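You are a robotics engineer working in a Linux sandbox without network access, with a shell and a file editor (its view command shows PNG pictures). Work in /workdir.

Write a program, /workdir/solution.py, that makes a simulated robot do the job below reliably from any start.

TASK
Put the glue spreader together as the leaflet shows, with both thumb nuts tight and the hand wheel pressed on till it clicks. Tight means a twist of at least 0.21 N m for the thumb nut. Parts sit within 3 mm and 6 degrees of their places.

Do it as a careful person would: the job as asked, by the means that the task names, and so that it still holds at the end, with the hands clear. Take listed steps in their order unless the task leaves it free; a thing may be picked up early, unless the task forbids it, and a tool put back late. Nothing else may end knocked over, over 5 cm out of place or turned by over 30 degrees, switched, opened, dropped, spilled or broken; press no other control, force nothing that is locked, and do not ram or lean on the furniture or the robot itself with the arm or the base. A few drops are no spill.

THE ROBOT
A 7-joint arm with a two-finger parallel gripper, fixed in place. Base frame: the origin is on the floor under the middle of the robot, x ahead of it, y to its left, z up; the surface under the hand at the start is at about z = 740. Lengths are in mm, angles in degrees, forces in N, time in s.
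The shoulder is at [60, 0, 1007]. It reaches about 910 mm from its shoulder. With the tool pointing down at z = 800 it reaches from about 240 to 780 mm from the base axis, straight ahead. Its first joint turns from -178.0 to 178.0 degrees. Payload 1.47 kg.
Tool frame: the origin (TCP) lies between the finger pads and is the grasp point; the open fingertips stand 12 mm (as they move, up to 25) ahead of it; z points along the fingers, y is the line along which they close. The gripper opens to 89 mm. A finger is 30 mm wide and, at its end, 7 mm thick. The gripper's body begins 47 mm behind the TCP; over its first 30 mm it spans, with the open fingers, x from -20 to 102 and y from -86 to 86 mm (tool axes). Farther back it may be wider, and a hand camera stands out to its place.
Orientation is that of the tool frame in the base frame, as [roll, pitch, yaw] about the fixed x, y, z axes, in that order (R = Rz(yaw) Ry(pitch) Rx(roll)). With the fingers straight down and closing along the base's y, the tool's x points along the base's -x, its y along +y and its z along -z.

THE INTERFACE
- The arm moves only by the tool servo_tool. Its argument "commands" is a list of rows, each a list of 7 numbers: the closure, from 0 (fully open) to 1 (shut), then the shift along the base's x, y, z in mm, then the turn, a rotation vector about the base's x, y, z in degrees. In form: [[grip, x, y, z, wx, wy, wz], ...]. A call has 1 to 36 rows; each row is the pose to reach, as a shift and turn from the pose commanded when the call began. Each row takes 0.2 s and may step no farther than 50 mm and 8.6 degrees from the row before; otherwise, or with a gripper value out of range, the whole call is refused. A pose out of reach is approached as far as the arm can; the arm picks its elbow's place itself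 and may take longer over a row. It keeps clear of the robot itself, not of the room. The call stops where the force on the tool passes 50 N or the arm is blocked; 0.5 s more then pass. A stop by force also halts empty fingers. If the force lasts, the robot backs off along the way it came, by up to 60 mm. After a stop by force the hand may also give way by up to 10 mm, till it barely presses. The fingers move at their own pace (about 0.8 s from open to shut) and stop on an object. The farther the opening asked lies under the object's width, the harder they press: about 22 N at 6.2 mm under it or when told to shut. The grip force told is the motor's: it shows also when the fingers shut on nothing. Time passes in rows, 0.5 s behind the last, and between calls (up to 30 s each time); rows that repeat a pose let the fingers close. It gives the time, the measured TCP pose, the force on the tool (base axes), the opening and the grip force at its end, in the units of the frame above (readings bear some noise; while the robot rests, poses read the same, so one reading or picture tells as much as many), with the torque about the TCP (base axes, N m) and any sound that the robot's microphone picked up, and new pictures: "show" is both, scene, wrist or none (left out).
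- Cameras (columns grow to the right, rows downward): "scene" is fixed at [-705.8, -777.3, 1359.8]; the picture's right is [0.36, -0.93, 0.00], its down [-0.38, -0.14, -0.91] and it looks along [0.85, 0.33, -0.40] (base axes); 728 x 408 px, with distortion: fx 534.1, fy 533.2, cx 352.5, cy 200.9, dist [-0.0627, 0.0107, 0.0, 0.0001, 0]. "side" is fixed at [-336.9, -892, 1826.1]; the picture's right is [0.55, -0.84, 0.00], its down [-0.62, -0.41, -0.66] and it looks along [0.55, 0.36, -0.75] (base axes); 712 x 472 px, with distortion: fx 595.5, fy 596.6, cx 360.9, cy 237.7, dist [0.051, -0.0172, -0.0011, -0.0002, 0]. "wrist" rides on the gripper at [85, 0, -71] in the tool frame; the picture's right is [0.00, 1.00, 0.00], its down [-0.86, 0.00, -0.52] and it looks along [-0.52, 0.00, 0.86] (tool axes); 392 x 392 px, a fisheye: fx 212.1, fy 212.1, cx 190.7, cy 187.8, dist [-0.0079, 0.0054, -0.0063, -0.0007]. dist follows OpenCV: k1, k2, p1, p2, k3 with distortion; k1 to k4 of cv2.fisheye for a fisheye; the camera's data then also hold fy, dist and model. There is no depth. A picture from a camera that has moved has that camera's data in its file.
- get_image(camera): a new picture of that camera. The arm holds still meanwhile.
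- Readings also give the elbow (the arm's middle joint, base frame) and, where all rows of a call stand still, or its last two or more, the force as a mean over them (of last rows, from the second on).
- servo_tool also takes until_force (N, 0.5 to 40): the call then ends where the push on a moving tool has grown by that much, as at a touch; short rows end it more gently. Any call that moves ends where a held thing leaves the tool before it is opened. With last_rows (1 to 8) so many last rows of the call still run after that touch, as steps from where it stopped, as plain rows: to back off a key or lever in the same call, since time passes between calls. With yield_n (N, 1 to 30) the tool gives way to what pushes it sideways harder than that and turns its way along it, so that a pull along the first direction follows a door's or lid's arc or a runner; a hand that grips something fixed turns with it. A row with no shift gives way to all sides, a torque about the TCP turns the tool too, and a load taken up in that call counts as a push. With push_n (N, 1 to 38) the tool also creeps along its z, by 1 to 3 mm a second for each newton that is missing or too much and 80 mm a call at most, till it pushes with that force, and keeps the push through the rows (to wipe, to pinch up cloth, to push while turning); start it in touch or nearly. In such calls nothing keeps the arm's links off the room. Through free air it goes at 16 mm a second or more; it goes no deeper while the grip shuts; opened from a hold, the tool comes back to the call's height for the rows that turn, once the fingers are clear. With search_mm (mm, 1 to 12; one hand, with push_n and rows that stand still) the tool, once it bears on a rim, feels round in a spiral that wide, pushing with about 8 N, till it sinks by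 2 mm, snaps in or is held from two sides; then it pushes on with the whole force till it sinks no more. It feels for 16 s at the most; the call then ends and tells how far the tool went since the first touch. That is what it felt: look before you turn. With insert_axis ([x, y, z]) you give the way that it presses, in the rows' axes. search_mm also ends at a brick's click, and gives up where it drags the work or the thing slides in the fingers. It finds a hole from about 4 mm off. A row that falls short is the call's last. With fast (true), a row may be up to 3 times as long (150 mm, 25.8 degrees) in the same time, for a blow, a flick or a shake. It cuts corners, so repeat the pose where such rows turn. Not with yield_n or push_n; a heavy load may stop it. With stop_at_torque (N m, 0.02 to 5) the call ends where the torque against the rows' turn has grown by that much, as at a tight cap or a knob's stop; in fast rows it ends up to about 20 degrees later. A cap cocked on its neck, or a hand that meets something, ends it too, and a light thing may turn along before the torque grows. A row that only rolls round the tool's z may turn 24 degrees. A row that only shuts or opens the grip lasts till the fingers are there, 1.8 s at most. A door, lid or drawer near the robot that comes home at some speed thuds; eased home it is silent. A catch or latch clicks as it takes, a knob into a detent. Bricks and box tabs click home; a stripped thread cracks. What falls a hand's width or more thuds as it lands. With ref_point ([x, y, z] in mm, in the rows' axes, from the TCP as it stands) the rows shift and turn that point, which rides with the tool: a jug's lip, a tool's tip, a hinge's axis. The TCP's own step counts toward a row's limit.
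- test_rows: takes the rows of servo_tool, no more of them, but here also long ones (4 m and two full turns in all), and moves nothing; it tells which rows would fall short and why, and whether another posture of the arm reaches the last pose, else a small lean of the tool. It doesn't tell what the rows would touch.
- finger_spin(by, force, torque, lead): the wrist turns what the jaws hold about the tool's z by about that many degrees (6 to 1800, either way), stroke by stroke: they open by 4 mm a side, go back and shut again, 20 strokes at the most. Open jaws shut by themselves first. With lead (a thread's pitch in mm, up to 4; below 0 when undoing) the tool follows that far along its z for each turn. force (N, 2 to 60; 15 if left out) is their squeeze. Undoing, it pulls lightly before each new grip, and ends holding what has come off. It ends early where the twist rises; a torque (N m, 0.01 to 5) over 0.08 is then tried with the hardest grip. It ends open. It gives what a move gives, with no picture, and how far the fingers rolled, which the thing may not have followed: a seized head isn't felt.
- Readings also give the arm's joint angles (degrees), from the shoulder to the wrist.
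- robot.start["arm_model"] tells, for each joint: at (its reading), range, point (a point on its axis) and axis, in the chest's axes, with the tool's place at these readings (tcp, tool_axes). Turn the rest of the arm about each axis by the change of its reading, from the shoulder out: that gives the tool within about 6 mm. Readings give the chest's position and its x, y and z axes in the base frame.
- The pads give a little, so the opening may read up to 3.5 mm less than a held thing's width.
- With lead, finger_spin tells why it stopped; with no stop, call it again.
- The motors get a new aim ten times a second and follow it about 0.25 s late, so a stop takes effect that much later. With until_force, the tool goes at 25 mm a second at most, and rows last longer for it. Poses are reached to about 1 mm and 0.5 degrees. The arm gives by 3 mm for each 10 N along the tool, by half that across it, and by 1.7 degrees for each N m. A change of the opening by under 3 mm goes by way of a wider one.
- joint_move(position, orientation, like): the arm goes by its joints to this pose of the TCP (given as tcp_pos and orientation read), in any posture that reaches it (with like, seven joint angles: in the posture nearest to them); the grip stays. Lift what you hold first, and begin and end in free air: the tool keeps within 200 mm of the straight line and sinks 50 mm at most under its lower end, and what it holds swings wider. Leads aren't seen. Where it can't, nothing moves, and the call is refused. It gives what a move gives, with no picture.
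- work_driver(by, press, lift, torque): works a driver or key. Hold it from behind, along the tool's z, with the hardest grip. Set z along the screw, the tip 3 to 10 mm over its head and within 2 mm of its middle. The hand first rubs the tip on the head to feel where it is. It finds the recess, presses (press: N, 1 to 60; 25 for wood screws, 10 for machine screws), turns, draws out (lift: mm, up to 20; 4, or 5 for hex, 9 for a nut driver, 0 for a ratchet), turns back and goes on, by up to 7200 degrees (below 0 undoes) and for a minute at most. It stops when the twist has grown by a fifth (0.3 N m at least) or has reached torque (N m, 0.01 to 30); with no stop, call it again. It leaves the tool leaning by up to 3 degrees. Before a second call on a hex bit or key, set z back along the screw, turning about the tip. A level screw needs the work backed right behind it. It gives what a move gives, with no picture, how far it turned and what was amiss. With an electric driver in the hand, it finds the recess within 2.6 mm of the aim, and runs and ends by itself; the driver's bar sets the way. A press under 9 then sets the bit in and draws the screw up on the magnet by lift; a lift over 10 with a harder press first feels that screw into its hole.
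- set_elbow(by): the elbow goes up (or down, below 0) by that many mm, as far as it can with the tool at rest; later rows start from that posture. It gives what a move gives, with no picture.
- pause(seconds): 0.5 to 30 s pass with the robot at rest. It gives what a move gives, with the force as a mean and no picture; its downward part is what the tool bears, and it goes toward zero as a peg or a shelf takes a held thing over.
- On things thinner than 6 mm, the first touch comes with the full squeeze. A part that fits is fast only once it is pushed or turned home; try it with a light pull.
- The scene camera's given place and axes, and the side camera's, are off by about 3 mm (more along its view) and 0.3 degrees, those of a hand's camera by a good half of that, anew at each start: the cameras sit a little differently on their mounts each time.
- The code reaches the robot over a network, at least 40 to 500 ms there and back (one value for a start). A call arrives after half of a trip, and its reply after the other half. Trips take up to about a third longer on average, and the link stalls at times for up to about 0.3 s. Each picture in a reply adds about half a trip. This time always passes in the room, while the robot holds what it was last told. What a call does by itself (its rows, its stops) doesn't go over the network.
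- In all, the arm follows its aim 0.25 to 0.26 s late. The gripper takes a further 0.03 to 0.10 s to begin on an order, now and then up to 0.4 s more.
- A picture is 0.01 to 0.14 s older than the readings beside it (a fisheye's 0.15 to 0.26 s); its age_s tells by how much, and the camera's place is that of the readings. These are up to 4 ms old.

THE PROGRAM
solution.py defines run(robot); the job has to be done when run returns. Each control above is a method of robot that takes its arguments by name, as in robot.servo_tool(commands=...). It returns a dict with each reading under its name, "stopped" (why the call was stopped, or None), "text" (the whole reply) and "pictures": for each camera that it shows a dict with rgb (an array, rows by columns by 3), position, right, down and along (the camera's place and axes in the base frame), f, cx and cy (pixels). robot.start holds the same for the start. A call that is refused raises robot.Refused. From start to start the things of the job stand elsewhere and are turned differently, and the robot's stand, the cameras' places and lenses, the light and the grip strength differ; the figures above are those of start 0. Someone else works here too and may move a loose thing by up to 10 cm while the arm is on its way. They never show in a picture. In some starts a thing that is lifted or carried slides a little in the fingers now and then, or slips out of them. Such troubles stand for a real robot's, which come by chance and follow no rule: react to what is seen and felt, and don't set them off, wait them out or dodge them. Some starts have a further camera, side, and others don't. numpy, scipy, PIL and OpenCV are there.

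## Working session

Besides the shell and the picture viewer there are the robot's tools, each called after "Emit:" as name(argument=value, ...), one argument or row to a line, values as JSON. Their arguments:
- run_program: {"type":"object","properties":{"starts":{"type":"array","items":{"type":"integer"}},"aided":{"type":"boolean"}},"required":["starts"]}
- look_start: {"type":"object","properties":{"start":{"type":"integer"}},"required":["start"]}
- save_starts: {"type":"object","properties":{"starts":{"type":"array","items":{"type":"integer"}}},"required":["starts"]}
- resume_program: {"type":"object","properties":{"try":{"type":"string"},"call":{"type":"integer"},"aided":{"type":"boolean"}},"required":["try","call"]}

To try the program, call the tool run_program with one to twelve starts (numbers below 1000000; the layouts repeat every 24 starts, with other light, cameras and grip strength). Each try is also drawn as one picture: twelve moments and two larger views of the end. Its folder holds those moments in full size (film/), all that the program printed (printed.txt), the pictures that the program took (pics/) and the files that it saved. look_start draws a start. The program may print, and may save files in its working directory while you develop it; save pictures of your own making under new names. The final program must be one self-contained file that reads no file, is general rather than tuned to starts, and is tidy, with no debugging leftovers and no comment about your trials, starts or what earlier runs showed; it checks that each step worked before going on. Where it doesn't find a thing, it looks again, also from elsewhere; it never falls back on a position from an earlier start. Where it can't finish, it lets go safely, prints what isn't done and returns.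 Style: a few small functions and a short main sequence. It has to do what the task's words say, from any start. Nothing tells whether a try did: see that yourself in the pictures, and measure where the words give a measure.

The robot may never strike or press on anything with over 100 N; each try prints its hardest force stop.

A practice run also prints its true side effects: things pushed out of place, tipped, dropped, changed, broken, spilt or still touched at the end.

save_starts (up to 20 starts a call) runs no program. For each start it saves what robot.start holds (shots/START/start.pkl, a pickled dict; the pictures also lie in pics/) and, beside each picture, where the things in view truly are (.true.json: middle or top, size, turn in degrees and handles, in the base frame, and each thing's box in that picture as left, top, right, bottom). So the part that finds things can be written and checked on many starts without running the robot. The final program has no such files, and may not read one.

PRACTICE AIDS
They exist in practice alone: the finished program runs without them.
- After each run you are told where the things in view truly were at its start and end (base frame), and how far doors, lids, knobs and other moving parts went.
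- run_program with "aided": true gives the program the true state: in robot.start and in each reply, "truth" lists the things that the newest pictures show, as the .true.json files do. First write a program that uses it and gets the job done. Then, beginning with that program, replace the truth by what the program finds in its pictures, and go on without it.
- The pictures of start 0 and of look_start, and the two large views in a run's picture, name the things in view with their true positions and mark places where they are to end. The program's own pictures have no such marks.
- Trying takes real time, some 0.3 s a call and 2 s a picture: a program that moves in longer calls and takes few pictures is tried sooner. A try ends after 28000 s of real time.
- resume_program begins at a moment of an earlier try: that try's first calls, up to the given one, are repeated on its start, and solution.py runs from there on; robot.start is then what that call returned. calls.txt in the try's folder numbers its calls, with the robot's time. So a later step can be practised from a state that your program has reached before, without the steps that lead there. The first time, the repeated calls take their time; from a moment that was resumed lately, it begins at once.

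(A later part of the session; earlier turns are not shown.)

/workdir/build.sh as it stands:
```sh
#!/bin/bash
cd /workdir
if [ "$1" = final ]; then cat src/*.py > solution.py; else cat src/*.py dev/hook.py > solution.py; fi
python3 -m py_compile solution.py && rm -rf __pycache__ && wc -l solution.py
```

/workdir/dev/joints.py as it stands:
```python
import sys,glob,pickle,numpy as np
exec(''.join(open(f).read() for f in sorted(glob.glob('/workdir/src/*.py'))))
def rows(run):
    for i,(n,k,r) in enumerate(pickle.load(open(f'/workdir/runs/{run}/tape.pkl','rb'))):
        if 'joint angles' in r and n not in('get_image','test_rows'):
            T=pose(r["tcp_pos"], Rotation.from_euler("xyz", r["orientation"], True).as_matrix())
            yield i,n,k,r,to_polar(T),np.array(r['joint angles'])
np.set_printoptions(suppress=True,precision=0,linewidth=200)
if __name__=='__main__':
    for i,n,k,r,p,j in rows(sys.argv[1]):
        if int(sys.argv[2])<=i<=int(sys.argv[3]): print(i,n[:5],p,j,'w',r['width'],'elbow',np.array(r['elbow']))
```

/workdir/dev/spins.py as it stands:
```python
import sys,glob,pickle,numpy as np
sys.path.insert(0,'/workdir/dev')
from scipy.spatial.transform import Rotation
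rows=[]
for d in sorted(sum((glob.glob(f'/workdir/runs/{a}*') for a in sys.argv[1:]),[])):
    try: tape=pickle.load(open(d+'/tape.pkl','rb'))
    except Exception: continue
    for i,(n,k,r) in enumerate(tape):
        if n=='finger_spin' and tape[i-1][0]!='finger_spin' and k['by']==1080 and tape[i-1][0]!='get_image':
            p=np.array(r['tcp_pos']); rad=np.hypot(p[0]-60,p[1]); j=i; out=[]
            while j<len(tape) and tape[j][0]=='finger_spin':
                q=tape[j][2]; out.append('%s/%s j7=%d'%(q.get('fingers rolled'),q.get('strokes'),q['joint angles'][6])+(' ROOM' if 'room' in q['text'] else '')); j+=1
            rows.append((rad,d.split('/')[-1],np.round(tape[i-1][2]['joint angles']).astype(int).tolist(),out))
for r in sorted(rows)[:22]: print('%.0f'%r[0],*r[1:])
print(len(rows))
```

```bash
cd /workdir && cat runs/041_start162/printed.txt; n=$(grep -n "does not go in" runs/037_start167/log.txt | head -1 | cut -d: -f1); m=$(grep -n ">> do_step rubber" runs/037_start167/log.txt | head -1 | cut -d: -f1); sed -n "$m,$((m+45))p" runs/037_start167/log.txt | cut -c1-220
```

```text
--- j3 22 radius 354
 roll 13 [50, 354, 921, 0, 0, 150] [-20, -45, 62, 141, 41, 70, 175] : row 10 (row 10: the arm would meet the rob
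 open 14 [50, 354, 921, 0, 0, 150] [-20, -45, 62, 141, 41, 70, 175]
 back 25 [50, 354, 922, 0, 0, 80] [34, -20, 15, 144, 6, 55, -85]
 lift 28 [50, 353, 967, 0, 0, 80] [34, -23, 14, 139, 6, 64, -85]
--- j3 0 radius 322
 roll 40 [50, 322, 922, 0, 0, 155] [-6, -42, 51, 148, 34, 66, 175] : row 9 (row 9: the arm would meet the robot
 open 41 [50, 322, 922, 0, 0, 155] [-6, -42, 51, 148, 34, 66, 175]
 back 51 [50, 322, 922, 0, 0, 80] [49, -26, 1, 150, 0, 56, -80]
 lift 55 [50, 322, 967, 0, 0, 80] [49, -29, 1, 144, 0, 65, -80]
--- j3 0 radius 290
 roll 66 [50, 290, 922, 0, 0, 157] [2, -46, 43, 153, 32, 68, 175] : row 8 (row 8: the arm would meet the robot
 open 67 [50, 290, 922, 0, 0, 157] [2, -46, 43, 153, 32, 68, 175]
 back 77 [50, 290, 923, 0, 0, 80] [60, -35, -10, 155, -6, 59, -75]
 lift 81 [50, 291, 967, 0, 0, 80] [60, -37, -9, 149, -6, 68, -75]
--- j3 0 radius 400
 roll 93 [50, 400, 922, 0, 0, 147] [-36, -49, 73, 132, 48, 75, 175] : row 11 (row 11: the arm would meet the rob
 open 94 [50, 400, 922, 0, 0, 147] [-36, -49, 72, 132, 48, 75, 175]
 back 104 [50, 401, 922, 0, 0, 80] [12, -12, 36, 135, 9, 55, -87]
 lift 108 [50, 401, 968, 0, 0, 79] [10, -17, 37, 130, 11, 63, -88]
--- j3 0 radius 354
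 roll 121 [50, 355, 922, 0, 0, -130] [143, -85, -63, 137, -66, 104, -175]
 open 122 [50, 354, 922, 0, 0, -130] [143, -85, -63, 137, -66, 104, -175]
 back 128 [50, 354, 922, 0, 0, 80] [130, -59, -66, 139, -52, 82, -36]
 lift 131 [50, 353, 967, 0, 0, 80] [130, -59, -60, 135, -48, 87, -38]
>> do_step rubber roller
  plan[fetch] tool [ -0.     0.   -13.92] z [0. 0. 1.] w 48 c0.0 [-71. 517. 793.  -0.   0. -49.] [-34. 583. 862.   0.  -0.  81.]
>> pick rubber roller
   #154 t=419 servo 5r g0.67 d[-0.6, -0.1, 50.0]  -> [596.6, -253.6, 952.1] F [1.0, -0.2, -0.3] w 29.4
   #155 t=422 servo 15r g0.67 d[-368.1, -235.4, -1.9]  -> [228.7, -488.8, 949.6] F [-0.5, 0.5, -1.0] w 29.4
   #156 picture
  refit rubber roller score 0.48 moved [ 1.4  -0.22  0.  ] -0.2 at [ 227.81 -490.26  778.9 ]
   #157 t=424 servo 1r g0.33 d[0.0, 0.0, 0.0]  -> [229.0, -489.1, 949.8] F [0.5, -0.2, -0.4] w 60.5 mean force: [0.25, -0.02, 0.11]
   #158 t=430 servo 26r g0.33 d[-0.9, -1.2, -112.1] {'until_force': 8} -> [227.1, -490.2, 838.1] F [0.6, 0.1, 0.5] w 60.5
   #159 picture
  refit rubber roller score 0.52 moved [-1.9 -0.1 -0. ] 0.1 at [ 228.67 -488.57  778.9 ]
   #160 t=434 servo 13r g0.33 d[1.0, 1.7, -45.0] {'until_force': 8} -> [229.1, -488.4, 792.8] F [0.7, 0.8, -0.8] w 60.5
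   #161 t=436 servo 1r g1.00 d[0.0, 0.0, 0.0]  -> [229.0, -488.4, 792.8] F [0.2, -0.8, -0.4] w 47.5 mean force: [0.09, -0.2, 0.26]
   #162 t=438 servo 9r g1.00 d[0.0, 0.0, 25.0] {'until_force': 20} -> [228.9, -488.6, 818.0] F [0.3, -0.2, -3.6] w 47.5
>> insert rubber roller
   #163 t=441 servo 11r g1.00 d[0.1, -0.1, 145.0]  -> [228.4, -488.6, 962.6] F [-0.4, -1.0, -3.6] w 47.5
   #164 t=447 servo 26r g1.00 d[313.8, 162.2, 0.0]  -> [542.5, -326.3, 963.1] F [-0.4, -0.3, -3.4] w 47.5
   #165 picture
  held rubber roller match0 0.46 best 0.46(0) shift [0.01 0.   4.13] turn [-0.    0.01 -0.  ]
   #166 t=451 servo 14r g1.00 d[0.0, -0.0, -54.8] {'until_force': 6} -> [542.6, -326.4, 908.0] F [0.1, 0.5, -4.2] w 47.5
>> feel_in 2.5 5
   #167 t=452 servo 5r g1.00 d[0.0, 0.0, 0.0]  -> [542.6, -326.4, 908.2] F [0.2, 0.2, -4.0] w 47.5 mean force: [0.11, -0.21, -4.14]
   #168 t=453 servo 1r g1.00 d[0.0, -0.0, -0.0]  -> [542.7, -326.4, 907.8] F [-0.3, -0.5, -4.5] w 47.5
   #169 t=461 servo 36r g1.00 d[-0.0, -0.0, -42.0] {'until_force': 5} -> [542.3, -326.1, 869.5] F [-0.4, 0.0, -3.8] w 47.5 stopped in row 35: TOUCH
   #170 t=463 servo 5r g1.00 d[0.0, 0.0, -1.5]  -> [542.5, -326.5, 869.8] F [0.1, 0.5, -1.0] w 47.5 mean force: [-0.44, 0.17, -1.11]
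   #171 t=464 servo 1r g1.00 d[0.0, 0.0, 3.7]  -> [542.1, -326.3, 871.9] F [-0.5, 0.4, -3.2] w 47.5
   #172 t=466 servo 8r g1.00 d[0.1, -0.0, -6.0] {'until_force': 5} -> [542.8, -326.9, 868.9] F [0.9, 0.9, -2.6] w 47.5 stopped in row 8: TOUCH
   #173 t=468 servo 5r g1.00 d[0.0, 0.0, -1.5]  -> [542.9, -326.8, 869.1] F [0.6, -0.1, 0.6] w 47.5 mean force: [-0.14, 0.07, -0.1]
   #174 t=469 servo 1r g1.00 d[0.3, -0.3, 3.7]  -> [542.8, -326.7, 872.0] F [-0.1, 0.9, -4.2] w 47.5
   #175 t=472 servo 8r g1.00 d[0.0, -0.0, -5.5] {'until_force': 5} -> [542.8, -327.3, 869.3] F [-0.1, 0.2, -2.9] w 47.5 stopped in row 8: TOUCH
   #176 t=473 servo 5r g1.00 d[0.0, 0.0, -1.5]  -> [542.9, -327.2, 868.9] F [-0.4, 1.0, -1.4] w 47.5 mean force: [-0.84, 0.81, -1.18]
   #177 t=474 servo 1r g1.00 d[-0.4, 0.5, 3.8]  -> [542.6, -326.1, 871.1] F [0.7, 0.0, -4.0] w 47.5
   #178 t=477 servo 8r g1.00 d[-0.0, -0.0, -5.7] {'until_force': 5} -> [543.1, -326.7, 868.9] F [0.7, 0.7, -1.9] w 47.5 stopped in row 8: TOUCH
   #179 t=478 servo 5r g1.00 d[0.0, 0.0, -1.5]  -> [543.2, -326.7, 869.1] F [1.0, -0.5, 0.9] w 47.5 mean force: [-0.6, -0.42, -0.09]
   #180 t=479 servo 1r g1.00 d[0.6, 0.6, 3.7]  -> [543.6, -325.7, 870.7] F [0.4, -0.4, -4.4] w 47.5
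   #181 t=482 servo 8r g1.00 d[-0.1, -0.0, -5.3] {'until_force': 5} -> [543.4, -326.3, 868.9] F [0.0, -0.1, -3.0] w 47.5 stopped in row 8: TOUCH
   #182 t=483 servo 5r g1.00 d[0.0, 0.0, -1.5]  -> [543.5, -326.4, 868.9] F [0.9, 0.5, -0.7] w 47.5 mean force: [-0.41, 0.1, -0.31]
   #183 t=484 servo 1r g1.00 d[-0.9, -1.4, 3.8]  -> [542.2, -326.8, 869.9] F [-0.1, -0.9, -4.2] w 47.5
   #184 t=486 servo 7r g1.00 d[0.0, -0.1, -5.1] {'until_force': 5} -> [542.6, -327.3, 869.0] F [-0.6, 0.7, -1.7] w 47.5 stopped in row 7: TOUCH
   #185 t=488 servo 5r g1.00 d[0.0, 0.0, -1.5]  -> [542.6, -327.3, 868.9] F [0.1, 0.1, 0.0] w 47.5 mean force: [-0.37, -0.17, -1.17]
   #186 t=492 servo 11r g1.00 d[-0.0, -0.0, 39.0] {'until_force': 20} -> [541.5, -327.4, 905.5] F [0.5, 0.0, -4.2] w 47.5
   #187 t=494 servo 7r g1.00 d[-0.8, -0.1, 60.4]  -> [541.3, -327.4, 965.3] F [-0.7, 0.3, -4.3] w 47.5
   #188 t=495 servo 1r g1.00 d[1.1, 1.0, 0.2]  -> [542.5, -326.5, 965.4] F [-0.8, 0.4, -3.9] w 47.5
   #189 picture
  held rubber roller match0 0.30 best 0.30(1) shift [ 0.    0.   -1.55] turn [0.   0.02 0.01]
   #190 t=499 servo 16r g1.00 d[0.0, 0.0, -60.2] {'until_force': 6} -> [542.1, -325.9, 905.5] F [-0.3, 0.0, -4.0] w 47.5
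```

```bash
cd /workdir && ./build.sh
```

```text
1606 solution.py
```

Emit:
run_program(
  starts=[186,210,175,172,188,178,173,169,176,179,174,177],
)

```text
start 186: the program ran to its end; ended at 1344 s after 362 calls; force stops 0; side effects: none; picture: runs/042_start186/film.png
truly, at the start (base frame, mm): spreader frame middle [450.0, 25.0, 819.0], turned 96.0 degrees; glue pan middle [646.0, -3.0, 756.0], turned 124.0 degrees; brass bearing middle [740.0, -5.0, 749.0], turned 176.0 degrees; tall bearing middle [793.0, 25.0, 765.0], turned 33.0 degrees; brass bearing middle [656.0, 140.0, 749.0], turned -86.0 degrees; tall bearing middle [538.0, 177.0, 765.0], turned -156.0 degrees; grooved roller middle [488.0, -313.0, 779.0], turned 179.0 degrees; rubber roller middle [568.0, -302.0, 779.0], turned 179.0 degrees; top bridge middle [687.0, 378.0, 755.0], turned 88.0 degrees; thumb nut middle [483.0, 266.0, 748.0], turned -150.0 degrees; thumb nut middle [508.0, 472.0, 748.0], turned -144.0 degrees; hand wheel middle [652.0, -304.0, 787.0], turned 106.0 degrees
truly, at the end (base frame, mm): spreader frame middle [450.0, 25.0, 819.0], turned 96.0 degrees; glue pan middle [431.0, 22.0, 769.0], turned 97.0 degrees; brass bearing middle [442.0, -67.0, 789.0], turned 97.0 degrees; tall bearing middle [442.0, -67.0, 823.0], turned 96.0 degrees; brass bearing middle [421.0, 112.0, 789.0], turned -83.0 degrees; tall bearing middle [421.0, 113.0, 823.0], turned -83.0 degrees; grooved roller middle [430.0, 34.0, 798.0], turned 7.0 degrees; rubber roller middle [431.0, 23.0, 848.0], turned -173.0 degrees; top bridge middle [431.0, 22.0, 870.0], turned -84.0 degrees; thumb nut middle [396.0, 109.0, 894.0], turned 178.0 degrees; thumb nut middle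 [466.0, -64.0, 894.0], turned 139.0 degrees; hand wheel middle [416.0, 150.0, 798.0], turned -173.0 degrees
Setback: the bridge slipped out of the fingers.
The glue spreader is put together.

start 210: the program ran to its end; ended at 1105 s after 318 calls; force stops 0; side effects: none; picture: runs/042_start210/film.png
truly, at the start (base frame, mm): spreader frame middle [450.0, 25.0, 819.0], turned 96.0 degrees; glue pan middle [646.0, -3.0, 756.0], turned 124.0 degrees; brass bearing middle [740.0, -5.0, 749.0], turned 176.0 degrees; tall bearing middle [793.0, 25.0, 765.0], turned 33.0 degrees; brass bearing middle [656.0, 140.0, 749.0], turned -86.0 degrees; tall bearing middle [538.0, 177.0, 765.0], turned -156.0 degrees; grooved roller middle [488.0, -313.0, 779.0], turned 179.0 degrees; rubber roller middle [568.0, -302.0, 779.0], turned 179.0 degrees; top bridge middle [687.0, 378.0, 755.0], turned 88.0 degrees; thumb nut middle [483.0, 266.0, 748.0], turned -150.0 degrees; thumb nut middle [508.0, 472.0, 748.0], turned -144.0 degrees; hand wheel middle [652.0, -304.0, 787.0], turned 106.0 degrees
truly, at the end (base frame, mm): spreader frame middle [450.0, 25.0, 819.0], turned 96.0 degrees; glue pan middle [431.0, 23.0, 769.0], turned 96.0 degrees; brass bearing middle [442.0, -67.0, 789.0], turned 97.0 degrees; tall bearing middle [442.0, -67.0, 823.0], turned 97.0 degrees; brass bearing middle [421.0, 113.0, 789.0], turned -83.0 degrees; tall bearing middle [421.0, 112.0, 823.0], turned -83.0 degrees; grooved roller middle [430.0, 34.0, 798.0], turned 7.0 degrees; rubber roller middle [432.0, 23.0, 848.0], turned -173.0 degrees; top bridge middle [431.0, 24.0, 870.0], turned -84.0 degrees; thumb nut middle [396.0, 110.0, 894.0], turned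 131.0 degrees; thumb nut middle [466.0, -64.0, 894.0], turned 107.0 degrees; hand wheel middle [416.0, 150.0, 798.0], turned -173.0 degrees
The glue spreader is put together.

start 175: the program ran to its end; ended at 1160 s after 341 calls; force stops 0; side effects: none; picture: runs/042_start175/film.png
truly, at the start (base frame, mm): spreader frame middle [394.0, 114.0, 819.0], turned -16.0 degrees; glue pan middle [651.0, 152.0, 756.0], turned -168.0 degrees; brass bearing middle [559.0, 566.0, 749.0], turned -164.0 degrees; tall bearing middle [391.0, 256.0, 765.0], turned 116.0 degrees; brass bearing middle [709.0, 538.0, 749.0], turned -118.0 degrees; tall bearing middle [381.0, 350.0, 765.0], turned 13.0 degrees; grooved roller middle [506.0, -210.0, 779.0], turned 154.0 degrees; rubber roller middle [584.0, -233.0, 779.0], turned 154.0 degrees; top bridge middle [760.0, 403.0, 755.0], turned 177.0 degrees; thumb nut middle [458.0, 258.0, 748.0], turned 111.0 degrees; thumb nut middle [497.0, 411.0, 748.0], turned -63.0 degrees; hand wheel middle [660.0, -269.0, 787.0], turned 82.0 degrees; draining rack middle [587.0, -235.0, 771.0], turned -116.0 degrees
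truly, at the end (base frame, mm): spreader frame middle [409.0, 109.0, 819.0], turned -16.0 degrees; glue pan middle [414.0, 128.0, 769.0], turned -16.0 degrees; brass bearing middle [501.0, 103.0, 789.0], turned 164.0 degrees; tall bearing middle [501.0, 102.0, 823.0], turned 164.0 degrees; brass bearing middle [328.0, 152.0, 789.0], turned 164.0 degrees; tall bearing middle [327.0, 151.0, 823.0], turned -16.0 degrees; grooved roller middle [425.0, 124.0, 798.0], turned -106.0 degrees; rubber roller middle [415.0, 126.0, 848.0], turned 74.0 degrees; top bridge middle [414.0, 127.0, 870.0], turned 164.0 degrees; thumb nut middle [508.0, 127.0, 894.0], turned 63.0 degrees; thumb nut middle [321.0, 127.0, 894.0], turned -84.0 degrees; hand wheel middle [537.0, 92.0, 798.0], turned 74.0 degrees; draining rack middle [586.0, -235.0, 771.0], turned -115.0 degrees
The glue spreader is put together.

start 172: the program ran to its end; ended at 1095 s after 335 calls; force stops 0; side effects: none; picture: runs/042_start172/film.png
truly, at the start (base frame, mm): spreader frame middle [403.0, 42.0, 819.0], turned -178.0 degrees; glue pan middle [391.0, 420.0, 756.0], turned -91.0 degrees; brass bearing middle [401.0, 214.0, 749.0], turned 92.0 degrees; tall bearing middle [634.0, 142.0, 765.0], turned -130.0 degrees; brass bearing middle [611.0, 343.0, 749.0], turned 81.0 degrees; tall bearing middle [645.0, 219.0, 765.0], turned 124.0 degrees; grooved roller middle [415.0, -297.0, 779.0], turned -147.0 degrees; rubber roller middle [475.0, -243.0, 779.0], turned -147.0 degrees; top bridge middle [774.0, 303.0, 755.0], turned -97.0 degrees; thumb nut middle [609.0, 412.0, 748.0], turned -26.0 degrees; thumb nut middle [533.0, 405.0, 748.0], turned 56.0 degrees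; hand wheel middle [545.0, -196.0, 787.0], turned 141.0 degrees
truly, at the end (base frame, mm): spreader frame middle [520.0, 47.0, 819.0], turned -178.0 degrees; glue pan middle [521.0, 28.0, 769.0], turned -178.0 degrees; brass bearing middle [431.0, 25.0, 789.0], turned -178.0 degrees; tall bearing middle [431.0, 25.0, 823.0], turned 2.0 degrees; brass bearing middle [611.0, 31.0, 789.0], turned 2.0 degrees; tall bearing middle [611.0, 32.0, 823.0], turned -178.0 degrees; grooved roller middle [510.0, 28.0, 798.0], turned 92.0 degrees; rubber roller middle [522.0, 28.0, 848.0], turned -88.0 degrees; top bridge middle [522.0, 29.0, 870.0], turned 2.0 degrees; thumb nut middle [610.0, 57.0, 894.0], turned -93.0 degrees; thumb nut middle [432.0, 0.0, 894.0], turned -28.0 degrees; hand wheel middle [394.0, 23.0, 798.0], turned -88.0 degrees; draining rack middle [478.0, -241.0, 771.0], turned -57.0 degrees
The glue spreader is put together.

start 188: the program ran to its end; ended at 1402 s after 414 calls; force stops 0; side effects: none; picture: runs/042_start188/film.png
truly, at the start (base frame, mm): spreader frame middle [472.0, 22.0, 819.0], turned 180.0 degrees; glue pan middle [499.0, 367.0, 756.0], turned -56.0 degrees; brass bearing middle [636.0, 316.0, 749.0], turned 72.0 degrees; tall bearing middle [638.0, 379.0, 765.0], turned 168.0 degrees; brass bearing middle [698.0, 435.0, 749.0], turned 97.0 degrees; tall bearing middle [538.0, 206.0, 765.0], turned 46.0 degrees; grooved roller middle [627.0, -231.0, 779.0], turned 148.0 degrees; rubber roller middle [702.0, -263.0, 779.0], turned 148.0 degrees; top bridge middle [663.0, 169.0, 755.0], turned 84.0 degrees; thumb nut middle [392.0, 195.0, 748.0], turned 108.0 degrees; thumb nut middle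 [409.0, 486.0, 748.0], turned 78.0 degrees; hand wheel middle [774.0, -307.0, 787.0], turned 76.0 degrees; draining rack middle [705.0, -265.0, 771.0], turned -122.0 degrees
truly, at the end (base frame, mm): spreader frame middle [530.0, 24.0, 819.0], turned 180.0 degrees; glue pan middle [530.0, 4.0, 769.0], turned 180.0 degrees; brass bearing middle [439.0, 5.0, 789.0], turned 180.0 degrees; tall bearing middle [620.0, 4.0, 823.0], turned 180.0 degrees; brass bearing middle [620.0, 4.0, 789.0], turned 0.0 degrees; tall bearing middle [439.0, 5.0, 823.0], turned 180.0 degrees; grooved roller middle [519.0, 5.0, 798.0], turned 90.0 degrees; rubber roller middle [529.0, 4.0, 848.0], turned 90.0 degrees; top bridge middle [529.0, 4.0, 870.0], turned 0.0 degrees; thumb nut middle [439.0, -20.0, 894.0], turned 43.0 degrees; thumb nut middle [620.0, 29.0, 894.0], turned 14.0 degrees; hand wheel middle [402.0, 6.0, 798.0], turned 89.0 degrees
Setback: the brass bearing is not where it was.
The glue spreader is put together.

start 178: the program ran to its end; ended at 1006 s after 285 calls; force stops 0; side effects: none; picture: runs/042_start178/film.png
truly, at the start (base frame, mm): spreader frame middle [430.0, 133.0, 819.0], turned -116.0 degrees; glue pan middle [782.0, 18.0, 756.0], turned 71.0 degrees; brass bearing middle [544.0, 355.0, 749.0], turned 127.0 degrees; tall bearing middle [443.0, 355.0, 765.0], turned -110.0 degrees; brass bearing middle [764.0, 283.0, 749.0], turned 139.0 degrees; tall bearing middle [613.0, -12.0, 765.0], turned -11.0 degrees; grooved roller middle [438.0, -223.0, 779.0], turned -171.0 degrees; rubber roller middle [515.0, -198.0, 779.0], turned -171.0 degrees; top bridge middle [765.0, 411.0, 755.0], turned -162.0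 degrees; thumb nut middle [679.0, 156.0, 748.0], turned 170.0 degrees; thumb nut middle [641.0, 248.0, 748.0], turned -129.0 degrees; hand wheel middle [598.0, -184.0, 787.0], turned 117.0 degrees
truly, at the end (base frame, mm): spreader frame middle [430.0, 133.0, 819.0], turned -116.0 degrees; glue pan middle [448.0, 125.0, 769.0], turned -116.0 degrees; brass bearing middle [407.0, 44.0, 789.0], turned 64.0 degrees; tall bearing middle [407.0, 44.0, 823.0], turned -116.0 degrees; brass bearing middle [487.0, 206.0, 789.0], turned -116.0 degrees; tall bearing middle [486.0, 207.0, 823.0], turned -116.0 degrees; grooved roller middle [442.0, 115.0, 798.0], turned 154.0 degrees; rubber roller middle [447.0, 125.0, 848.0], turned -26.0 degrees; top bridge middle [447.0, 125.0, 870.0], turned -116.0 degrees; thumb nut middle [463.0, 217.0, 894.0], turned -172.0 degrees; thumb nut middle [430.0, 33.0, 894.0], turned 177.0 degrees; hand wheel middle [391.0, 10.0, 798.0], turned -26.0 degrees; draining rack middle [519.0, -197.0, 771.0], turned -81.0 degrees
The glue spreader is put together.

start 173: the program ran to its end; ended at 1101 s after 293 calls; force stops 0; side effects: none; picture: runs/042_start173/film.png
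truly, at the start (base frame, mm): spreader frame middle [437.0, 89.0, 819.0], turned 101.0 degrees; glue pan middle [698.0, 72.0, 756.0], turned 134.0 degrees; brass bearing middle [514.0, 413.0, 749.0], turned 25.0 degrees; tall bearing middle [610.0, 271.0, 765.0], turned -109.0 degrees; brass bearing middle [456.0, 413.0, 749.0], turned -43.0 degrees; tall bearing middle [475.0, 336.0, 765.0], turned -176.0 degrees; grooved roller middle [524.0, -209.0, 779.0], turned 167.0 degrees; rubber roller middle [604.0, -215.0, 779.0], turned 167.0 degrees; top bridge middle [747.0, 436.0, 755.0], turned 29.0 degrees; thumb nut middle [589.0, 547.0, 748.0], turned 153.0 degrees; thumb nut middle [418.0, 529.0, 748.0], turned 18.0 degrees; hand wheel middle [686.0, -233.0, 787.0], turned 94.0 degrees; draining rack middle [608.0, -216.0, 771.0], turned -103.0 degrees
truly, at the end (base frame, mm): spreader frame middle [437.0, 89.0, 819.0], turned 101.0 degrees; glue pan middle [418.0, 84.0, 769.0], turned 101.0 degrees; brass bearing middle [435.0, -4.0, 789.0], turned -79.0 degrees; tall bearing middle [436.0, -4.0, 823.0], turned -79.0 degrees; brass bearing middle [401.0, 174.0, 789.0], turned -79.0 degrees; tall bearing middle [401.0, 173.0, 823.0], turned 101.0 degrees; grooved roller middle [416.0, 95.0, 798.0], turned 11.0 degrees; rubber roller middle [418.0, 85.0, 848.0], turned 11.0 degrees; top bridge middle [419.0, 85.0, 870.0], turned 101.0 degrees; thumb nut middle [460.0, 1.0, 894.0], turned 68.0 degrees; thumb nut middle [376.0, 168.0, 894.0], turned -71.0 degrees; hand wheel middle [394.0, 210.0, 798.0], turned -169.0 degrees
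The glue spreader is put together.

start 169: the program ran to its end; ended at 1094 s after 328 calls; force stops 0; side effects: none; picture: runs/042_start169/film.png
truly, at the start (base frame, mm): spreader frame middle [576.0, 243.0, 819.0], turned 30.0 degrees; glue pan middle [271.0, 388.0, 756.0], turned 106.0 degrees; brass bearing middle [352.0, 279.0, 749.0], turned -76.0 degrees; tall bearing middle [316.0, 605.0, 765.0], turned 156.0 degrees; brass bearing middle [466.0, 346.0, 749.0], turned -160.0 degrees; tall bearing middle [369.0, 449.0, 765.0], turned -85.0 degrees; grooved roller middle [725.0, -43.0, 779.0], turned -136.0 degrees; rubber roller middle [774.0, 22.0, 779.0], turned -136.0 degrees; top bridge middle [617.0, 580.0, 755.0], turned -158.0 degrees; thumb nut middle [428.0, 528.0, 748.0], turned -152.0 degrees; thumb nut middle [390.0, 700.0, 748.0], turned 51.0 degrees; hand wheel middle [833.0, 81.0, 787.0], turned 152.0 degrees
truly, at the end (base frame, mm): spreader frame middle [524.0, 213.0, 819.0], turned 29.0 degrees; glue pan middle [514.0, 229.0, 769.0], turned -151.0 degrees; brass bearing middle [593.0, 273.0, 789.0], turned -151.0 degrees; tall bearing middle [435.0, 185.0, 823.0], turned 29.0 degrees; brass bearing middle [436.0, 185.0, 789.0], turned -151.0 degrees; tall bearing middle [593.0, 273.0, 823.0], turned -151.0 degrees; grooved roller middle [524.0, 234.0, 798.0], turned -61.0 degrees; rubber roller middle [514.0, 229.0, 848.0], turned -61.0 degrees; top bridge middle [515.0, 229.0, 870.0], turned -151.0 degrees; thumb nut middle [581.0, 295.0, 894.0], turned -175.0 degrees; thumb nut middle [448.0, 163.0, 894.0], turned -22.0 degrees; hand wheel middle [626.0, 291.0, 798.0], turned -61.0 degrees
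The glue spreader is put together.

start 176: the program ran to its end; ended at 1089 s after 312 calls; force stops 0; side effects: none; picture: runs/042_start176/film.png
truly, at the start (base frame, mm): spreader frame middle [680.0, 36.0, 819.0], turned -5.0 degrees; glue pan middle [710.0, 198.0, 756.0], turned -173.0 degrees; brass bearing middle [253.0, 234.0, 749.0], turned -69.0 degrees; tall bearing middle [326.0, 350.0, 765.0], turned 37.0 degrees; brass bearing middle [517.0, 454.0, 749.0], turned -132.0 degrees; tall bearing middle [524.0, 173.0, 765.0], turned 45.0 degrees; grooved roller middle [450.0, -263.0, 779.0], turned -173.0 degrees; rubber roller middle [528.0, -242.0, 779.0], turned -173.0 degrees; top bridge middle [620.0, 392.0, 755.0], turned -83.0 degrees; thumb nut middle [608.0, 235.0, 748.0], turned 139.0 degrees; thumb nut middle [414.0, 419.0, 748.0], turned 104.0 degrees; hand wheel middle [612.0, -231.0, 787.0], turned 114.0 degrees
truly, at the end (base frame, mm): spreader frame middle [586.0, 42.0, 819.0], turned -6.0 degrees; glue pan middle [587.0, 61.0, 769.0], turned -6.0 degrees; brass bearing middle [678.0, 51.0, 789.0], turned 174.0 degrees; tall bearing middle [678.0, 52.0, 823.0], turned -6.0 degrees; brass bearing middle [498.0, 70.0, 789.0], turned -6.0 degrees; tall bearing middle [498.0, 70.0, 823.0], turned 174.0 degrees; grooved roller middle [598.0, 59.0, 798.0], turned -96.0 degrees; rubber roller middle [588.0, 60.0, 848.0], turned -96.0 degrees; top bridge middle [588.0, 60.0, 870.0], turned 174.0 degrees; thumb nut middle [496.0, 45.0, 894.0], turned 111.0 degrees; thumb nut middle [680.0, 76.0, 894.0], turned 40.0 degrees; hand wheel middle [715.0, 47.0, 798.0], turned 84.0 degrees; draining rack middle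 [532.0, -241.0, 771.0], turned -83.0 degrees
The glue spreader is put together.

start 179: the program ran to its end; ended at 1593 s after 534 calls; force stops 0; side effects: none; picture: runs/042_start179/film.png
truly, at the start (base frame, mm): spreader frame middle [484.0, 79.0, 819.0], turned -106.0 degrees; glue pan middle [863.0, 81.0, 756.0], turned -70.0 degrees; brass bearing middle [434.0, 410.0, 749.0], turned -85.0 degrees; tall bearing middle [387.0, 281.0, 765.0], turned 38.0 degrees; brass bearing middle [623.0, 570.0, 749.0], turned -22.0 degrees; tall bearing middle [566.0, 260.0, 765.0], turned 115.0 degrees; grooved roller middle [580.0, -249.0, 779.0], turned -172.0 degrees; rubber roller middle [657.0, -226.0, 779.0], turned -172.0 degrees; top bridge middle [719.0, 155.0, 755.0], turned 106.0 degrees; thumb nut middle [621.0, 319.0, 748.0], turned -88.0 degrees; thumb nut middle [589.0, 496.0, 748.0], turned 51.0 degrees; hand wheel middle [740.0, -214.0, 787.0], turned 115.0 degrees
truly, at the end (base frame, mm): spreader frame middle [484.0, 79.0, 819.0], turned -106.0 degrees; glue pan middle [502.0, 73.0, 769.0], turned -106.0 degrees; brass bearing middle [477.0, -13.0, 789.0], turned -106.0 degrees; tall bearing middle [477.0, -13.0, 823.0], turned -106.0 degrees; brass bearing middle [527.0, 161.0, 789.0], turned -106.0 degrees; tall bearing middle [526.0, 161.0, 823.0], turned 74.0 degrees; grooved roller middle [499.0, 63.0, 798.0], turned 164.0 degrees; rubber roller middle [501.0, 74.0, 848.0], turned -16.0 degrees; top bridge middle [502.0, 74.0, 870.0], turned -106.0 degrees; thumb nut middle [501.0, -20.0, 894.0], turned -170.0 degrees; thumb nut middle [503.0, 167.0, 894.0], turned 15.0 degrees; hand wheel middle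 [467.0, -49.0, 798.0], turned 164.0 degrees; draining rack middle [661.0, -226.0, 771.0], turned -82.0 degrees
Setback: the pan slipped out of the fingers.
Setback: the thumb nut slipped out of the fingers.
The glue spreader is put together.

start 174: the program ran to its end; ended at 972 s after 290 calls; force stops 0; side effects: none; picture: runs/042_start174/film.png
truly, at the start (base frame, mm): spreader frame middle [548.0, 109.0, 819.0], turned 2.0 degrees; glue pan middle [323.0, 290.0, 756.0], turned -48.0 degrees; brass bearing middle [375.0, 514.0, 749.0], turned 98.0 degrees; tall bearing middle [808.0, 300.0, 765.0], turned 94.0 degrees; brass bearing middle [505.0, 295.0, 749.0], turned -52.0 degrees; tall bearing middle [440.0, 509.0, 765.0], turned -52.0 degrees; grooved roller middle [587.0, -214.0, 779.0], turned -147.0 degrees; rubber roller middle [647.0, -161.0, 779.0], turned -147.0 degrees; top bridge middle [568.0, 407.0, 755.0], turned -173.0 degrees; thumb nut middle [407.0, 577.0, 748.0], turned 109.0 degrees; thumb nut middle [645.0, 558.0, 748.0], turned 125.0 degrees; hand wheel middle [718.0, -115.0, 787.0], turned 140.0 degrees
truly, at the end (base frame, mm): spreader frame middle [548.0, 109.0, 819.0], turned 2.0 degrees; glue pan middle [546.0, 128.0, 769.0], turned 2.0 degrees; brass bearing middle [457.0, 125.0, 789.0], turned -178.0 degrees; tall bearing middle [457.0, 125.0, 823.0], turned 2.0 degrees; brass bearing middle [637.0, 130.0, 789.0], turned -179.0 degrees; tall bearing middle [637.0, 130.0, 823.0], turned 1.0 degrees; grooved roller middle [558.0, 128.0, 798.0], turned -89.0 degrees; rubber roller middle [547.0, 127.0, 848.0], turned -89.0 degrees; top bridge middle [546.0, 127.0, 870.0], turned -179.0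 degrees; thumb nut middle [636.0, 155.0, 894.0], turned 44.0 degrees; thumb nut middle [458.0, 100.0, 894.0], turned 11.0 degrees; hand wheel middle [675.0, 130.0, 798.0], turned 91.0 degrees; draining rack middle [651.0, -159.0, 771.0], turned -57.0 degrees
The glue spreader is put together.

start 177: the program ran to its end; ended at 971 s after 285 calls; force stops 0; side effects: none; picture: runs/042_start177/film.png
truly, at the start (base frame, mm): spreader frame middle [544.0, -18.0, 819.0], turned -92.0 degrees; glue pan middle [729.0, -92.0, 756.0], turned 152.0 degrees; brass bearing middle [288.0, 103.0, 749.0], turned -48.0 degrees; tall bearing middle [337.0, 312.0, 765.0], turned -49.0 degrees; brass bearing middle [653.0, 168.0, 749.0], turned -83.0 degrees; tall bearing middle [366.0, 109.0, 765.0], turned 61.0 degrees; grooved roller middle [365.0, -352.0, 779.0], turned -158.0 degrees; rubber roller middle [434.0, -310.0, 779.0], turned -158.0 degrees; top bridge middle [677.0, 382.0, 755.0], turned 156.0 degrees; thumb nut middle [716.0, 207.0, 748.0], turned -113.0 degrees; thumb nut middle [407.0, 172.0, 748.0], turned -144.0 degrees; hand wheel middle [512.0, -278.0, 787.0], turned 130.0 degrees; draining rack middle [438.0, -309.0, 771.0], turned -68.0 degrees
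truly, at the end (base frame, mm): spreader frame middle [544.0, -18.0, 819.0], turned -92.0 degrees; glue pan middle [563.0, -18.0, 769.0], turned -92.0 degrees; brass bearing middle [559.0, -109.0, 789.0], turned -92.0 degrees; tall bearing middle [566.0, 72.0, 823.0], turned -92.0 degrees; brass bearing middle [566.0, 72.0, 789.0], turned -92.0 degrees; tall bearing middle [559.0, -109.0, 823.0], turned 88.0 degrees; grooved roller middle [562.0, -29.0, 798.0], turned 178.0 degrees; rubber roller middle [563.0, -19.0, 848.0], turned 178.0 degrees; top bridge middle [562.0, -19.0, 870.0], turned 88.0 degrees; thumb nut middle [541.0, 72.0, 894.0], turned -152.0 degrees; thumb nut middle [584.0, -110.0, 894.0], turned 128.0 degrees; hand wheel middle [557.0, -146.0, 798.0], turned -2.0 degrees; draining rack middle [438.0, -309.0, 771.0], turned -68.0 degrees
The glue spreader is put together.
```

```bash
cd /workdir && python3 dev/sum.py 042 && sed -i 's/\[:22\]/[:int(__import__("os").environ.get("N",30))]/; s/and tape\[i-1\]\[0\]!=.finger_spin. and/and/' dev/spins.py && for d in runs/042*; do echo $d; grep -h "finge " $d/log.txt | sed -E 's/.*rolled: ([0-9.]+) strokes: ([0-9]+)(.*)/\1\/\2\3/' | cut -c1-45 | tr '\n' ';'; echo; done
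```

```text
042_start169 draw_frame | pan <x0.0 z1.9 r-0> 0 (.65 1.0) | bras 0 (.77 1.1) | bras 0 (.64 0.9) | groo 0 (.56 0.4) | tall 1 (.74 0.9) | tall <x-0.0 z2.8 r0> 0 (.78 0.7) | rubb 0 (.61 0.9) | brid 0 (.87 0.5) | thum 1 T (.54 0.5) | thum 1 T (.54 1.0) | hand 0 *snap
042_start172 park set_down draw_frame | pan <x-0.0 z2.1 r0> 0 (.53 1.2) | bras 1 (.57 0.8) | bras 0 (.78 0.5) | groo 0 (.49 0.3) | tall 1 (.64 0.7) | tall 1 (.67 0.7) | rubb 1 (.59 1.1) | brid 0 (.87 0.4) | thum 1 T (.60 0.9) | thum <x-0.0 z-1.7 r0> 1 T (.47 0.5) | hand <x0.6 z-2.2 r0> 0 *snap
042_start173 | pan <x0.0 z1.0 r-0> 1 (.55 1.6) | bras 1 (.66 1.2) | bras 0 (.65 0.8) | groo <x0.1 z-1.0 r0> 0 (.63 0.9) | tall 2 (.62 0.5) | tall <x-0.0 z-1.2 r0> 1 (.74 1.3) | rubb <x0.0 z4.0 r0> 0 (.65 1.1) | brid 0 (.76 0.6) | thum <x-0.0 z-1.4 r0> 1 T (.45 0.3) | thum <x0.3 z-1.1 r-0> 1 T (.64 0.8) | hand <x-0.3 z-1.3 r0> 0 *snap
042_start174 | pan <x0.0 z1.5 r-0> 0 (.61 0.5) | bras 0 (.79 0.9) | bras 0 (.59 0.5) | groo 0 (.52 0.5) | tall 0 (.56 0.8) | tall <x-0.6 z1.2 r-0> 0 (.79 1.3) | rubb 0 (.47 1.1) | brid 0 (.91 1.0) | thum 2 T (.50 0.1) | thum 1 T (.56 0.9) | hand 0 *snap
042_start175 draw_frame | pan <x0.0 z1.0 r-0> 0 (.68 0.9) | bras 0 (.51 0.8) | bras park set_down <x-0.3 z-2.0 r0> 1 (.62 0.8) | groo 0 (.63 0.5) | tall 0 (.66 0.7) | tall 0 (.48 1.8) | rubb <x-0.0 z-1.2 r0> 0 (.58 1.1) | brid 0 (.79 1.4) | thum 1 T (.55 0.6) | thum 1 T (.62 0.9) | hand 1 *snap
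042_start176 draw_frame | pan 0 (.63 0.7) | bras 0 (.77 0.3) | bras 0 (.79 0.7) | groo 0 (.66 0.4) | tall 0 (.64 0.6) | tall <x-0.0 z-1.1 r-0> 0 (.60 0.8) | rubb <x-0.0 z-1.1 r0> 0 (.61 0.9) | brid 0 (.86 0.9) | thum 1 T (.52 0.7) | thum 1 T (.58 0.3) | hand 0 *snap
042_start177 | pan <x0.0 z2.4 r-0> 0 (.66 1.3) | bras <x-0.0 z-1.2 r0> 0 (.81 0.7) | bras 1 (.72 0.6) | groo <x0.2 z-1.0 r0> 0 (.68 0.5) | tall 0 (.68 0.8) | tall 1 (.73 0.5) | rubb 0 (.72 0.8) | brid 0 (.77 1.1) | thum 1 T (.70 0.3) | thum 1 T (.45 0.5) | hand 0 *snap
042_start178 | pan <x-0.0 z2.2 r0> 0 (.66 0.8) | bras 0 (.75 0.3) | bras <x0.3 z-1.2 r-0> 2 (.76 1.6) | groo 0 (.57 0.8) | tall 0 (.52 0.8) | tall 0 (.66 0.5) | rubb 0 (.63 0.4) | brid 0 (.68 0.9) | thum 1 T (.64 0.4) | thum 1 T (.34 0.7) | hand 0 *snap
042_start179 | pan park set_down 
    !! the pan slipped out of the fingers find_astray inspect t0 | pan <x-0.1 z1.4 r0> 0 (.67 0.5) | bras <x-2.5 z9.3 r0> 6 <x0.7 z-2.5 r-0> 13 16 (.39 0.9) | bras <x-1.9 z4.7 r-0> 2 (.66 0.8) | groo 0 (.58 1.4) | tall 0 (.69 1.8) | tall <x0.0 z1.1 r0> 1 (.72 0.3) | rubb 0 (.65 0.4) | brid 0 (.83 0.6) | thum 1 T (.61 0.5) | thum *thud 
    !! the thumb nut slipped out of the fingers find_astray inspect t0 | thum 1 T (.47 0.2) | hand 0 *snap
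042_start186 | pan 0 (.50 1.0) | bras 0 (.61 0.4) | bras 1 (.60 0.8) | groo 0 (.68 0.9) | tall 1 (.66 0.5) | tall <x0.3 z-1.1 r0> 0 (.65 1.2) | rubb <x0.0 z-1.4 r0> 1 (.62 1.0) | brid 
    !! the bridge slipped out of the fingers find_astray inspect t0 | brid 0 (.75 0.8) | thum 1 T (.47 0.6) | thum 5 T (.62 0.2) | hand <x-0.4 z-1.4 r0> 0 *snap
042_start188 park set_down draw_frame | pan <x0.0 z2.3 r-0> 0 (.68 1.1) | bras 0 (.75 0.4) | bras 
    !! the brass bearing is not where it was find_astray inspect t0 | bras park set_down 0 (.83 0.6) | groo 0 (.51 0.3) | tall 0 (.68 0.8) | tall 0 (.63 0.4) | rubb <x-0.0 z-1.0 r0> 0 (.52 1.1) | brid 0 (.90 0.7) | thum 1 T (.53 0.6) | thum 4 T (.50 0.1) | hand 0 *snap
042_start210 | pan <x-0.0 z1.2 r-0> 1 (.51 1.5) | bras 2 (.59 0.9) | bras 2 (.74 1.1) | groo 0 (.67 0.9) | tall 3 (.70 0.2) | tall 2 (.60 1.3) | rubb <x-0.0 z-1.4 r0> 0 (.71 1.2) | brid <x-0.4 z1.4 r0> 1 (.75 1.3) | thum 2 T (.66 0.5) | thum 1 T (.58 0.7) | hand 0 *snap
runs/042_start169
1080.0/7;1080.0/7;21.0/2 stopped: the twist at the wrist rose t;1080.0/7;1080.0/7;45.0/2 stopped: the twist at the wrist rose t;
runs/042_start172
1080.0/7;1080.0/7;44.0/2 stopped: the twist at the wrist rose t;1080.0/7;1080.0/7;10.0/2 stopped: the twist at the wrist rose t;
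runs/042_start173
1080.0/7;1080.0/7;11.0/2 stopped: the twist at the wrist rose t;1080.0/7;1080.0/7;21.0/2 stopped: the twist at the wrist rose t;
runs/042_start174
1080.0/7;1080.0/7;21.0/2 stopped: the twist at the wrist rose t;1080.0/7;1080.0/7;55.0/2 stopped: the twist at the wrist rose t;
runs/042_start175
1080.0/7;1080.0/7;56.0/2 stopped: the twist at the wrist rose t;990.0/6;1080.0/7;123.0/3 stopped: the twist at the wrist rose ;
runs/042_start176
1080.0/7;1080.0/7;11.0/2 stopped: the twist at the wrist rose t;1080.0/7;1080.0/7;197.0/4 stopped: the twist at the wrist rose ;
runs/042_start177
1080.0/7;1080.0/7;55.0/2 stopped: the twist at the wrist rose t;1080.0/7;1080.0/7;21.0/2 stopped: the twist at the wrist rose t;
runs/042_start178
1080.0/7;1080.0/7;11.0/2 stopped: the twist at the wrist rose t;1080.0/7;1080.0/7;21.0/2 stopped: the twist at the wrist rose t;
runs/042_start179
1080.0/7;1080.0/7;45.0/2 stopped: the twist at the wrist rose t;1080.0/7;1080.0/7;11.0/2 stopped: the twist at the wrist rose t;
runs/042_start186
641.0/8;810.0/5;759.0/6 stopped: the twist at the wrist rose ;1080.0/7;1080.0/7;45.0/2 stopped: the twist at the wrist rose t;
runs/042_start188
1080.0/7;1080.0/7;55.0/2 stopped: the twist at the wrist rose t;1080.0/7;1080.0/7;48.0/2 stopped: the twist at the wrist rose t;
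runs/042_start210
820.0/6;857.0/5;528.0/5 stopped: the twist at the wrist rose ;1080.0/7;1080.0/7;21.0/2 stopped: the twist at the wrist rose t;
```

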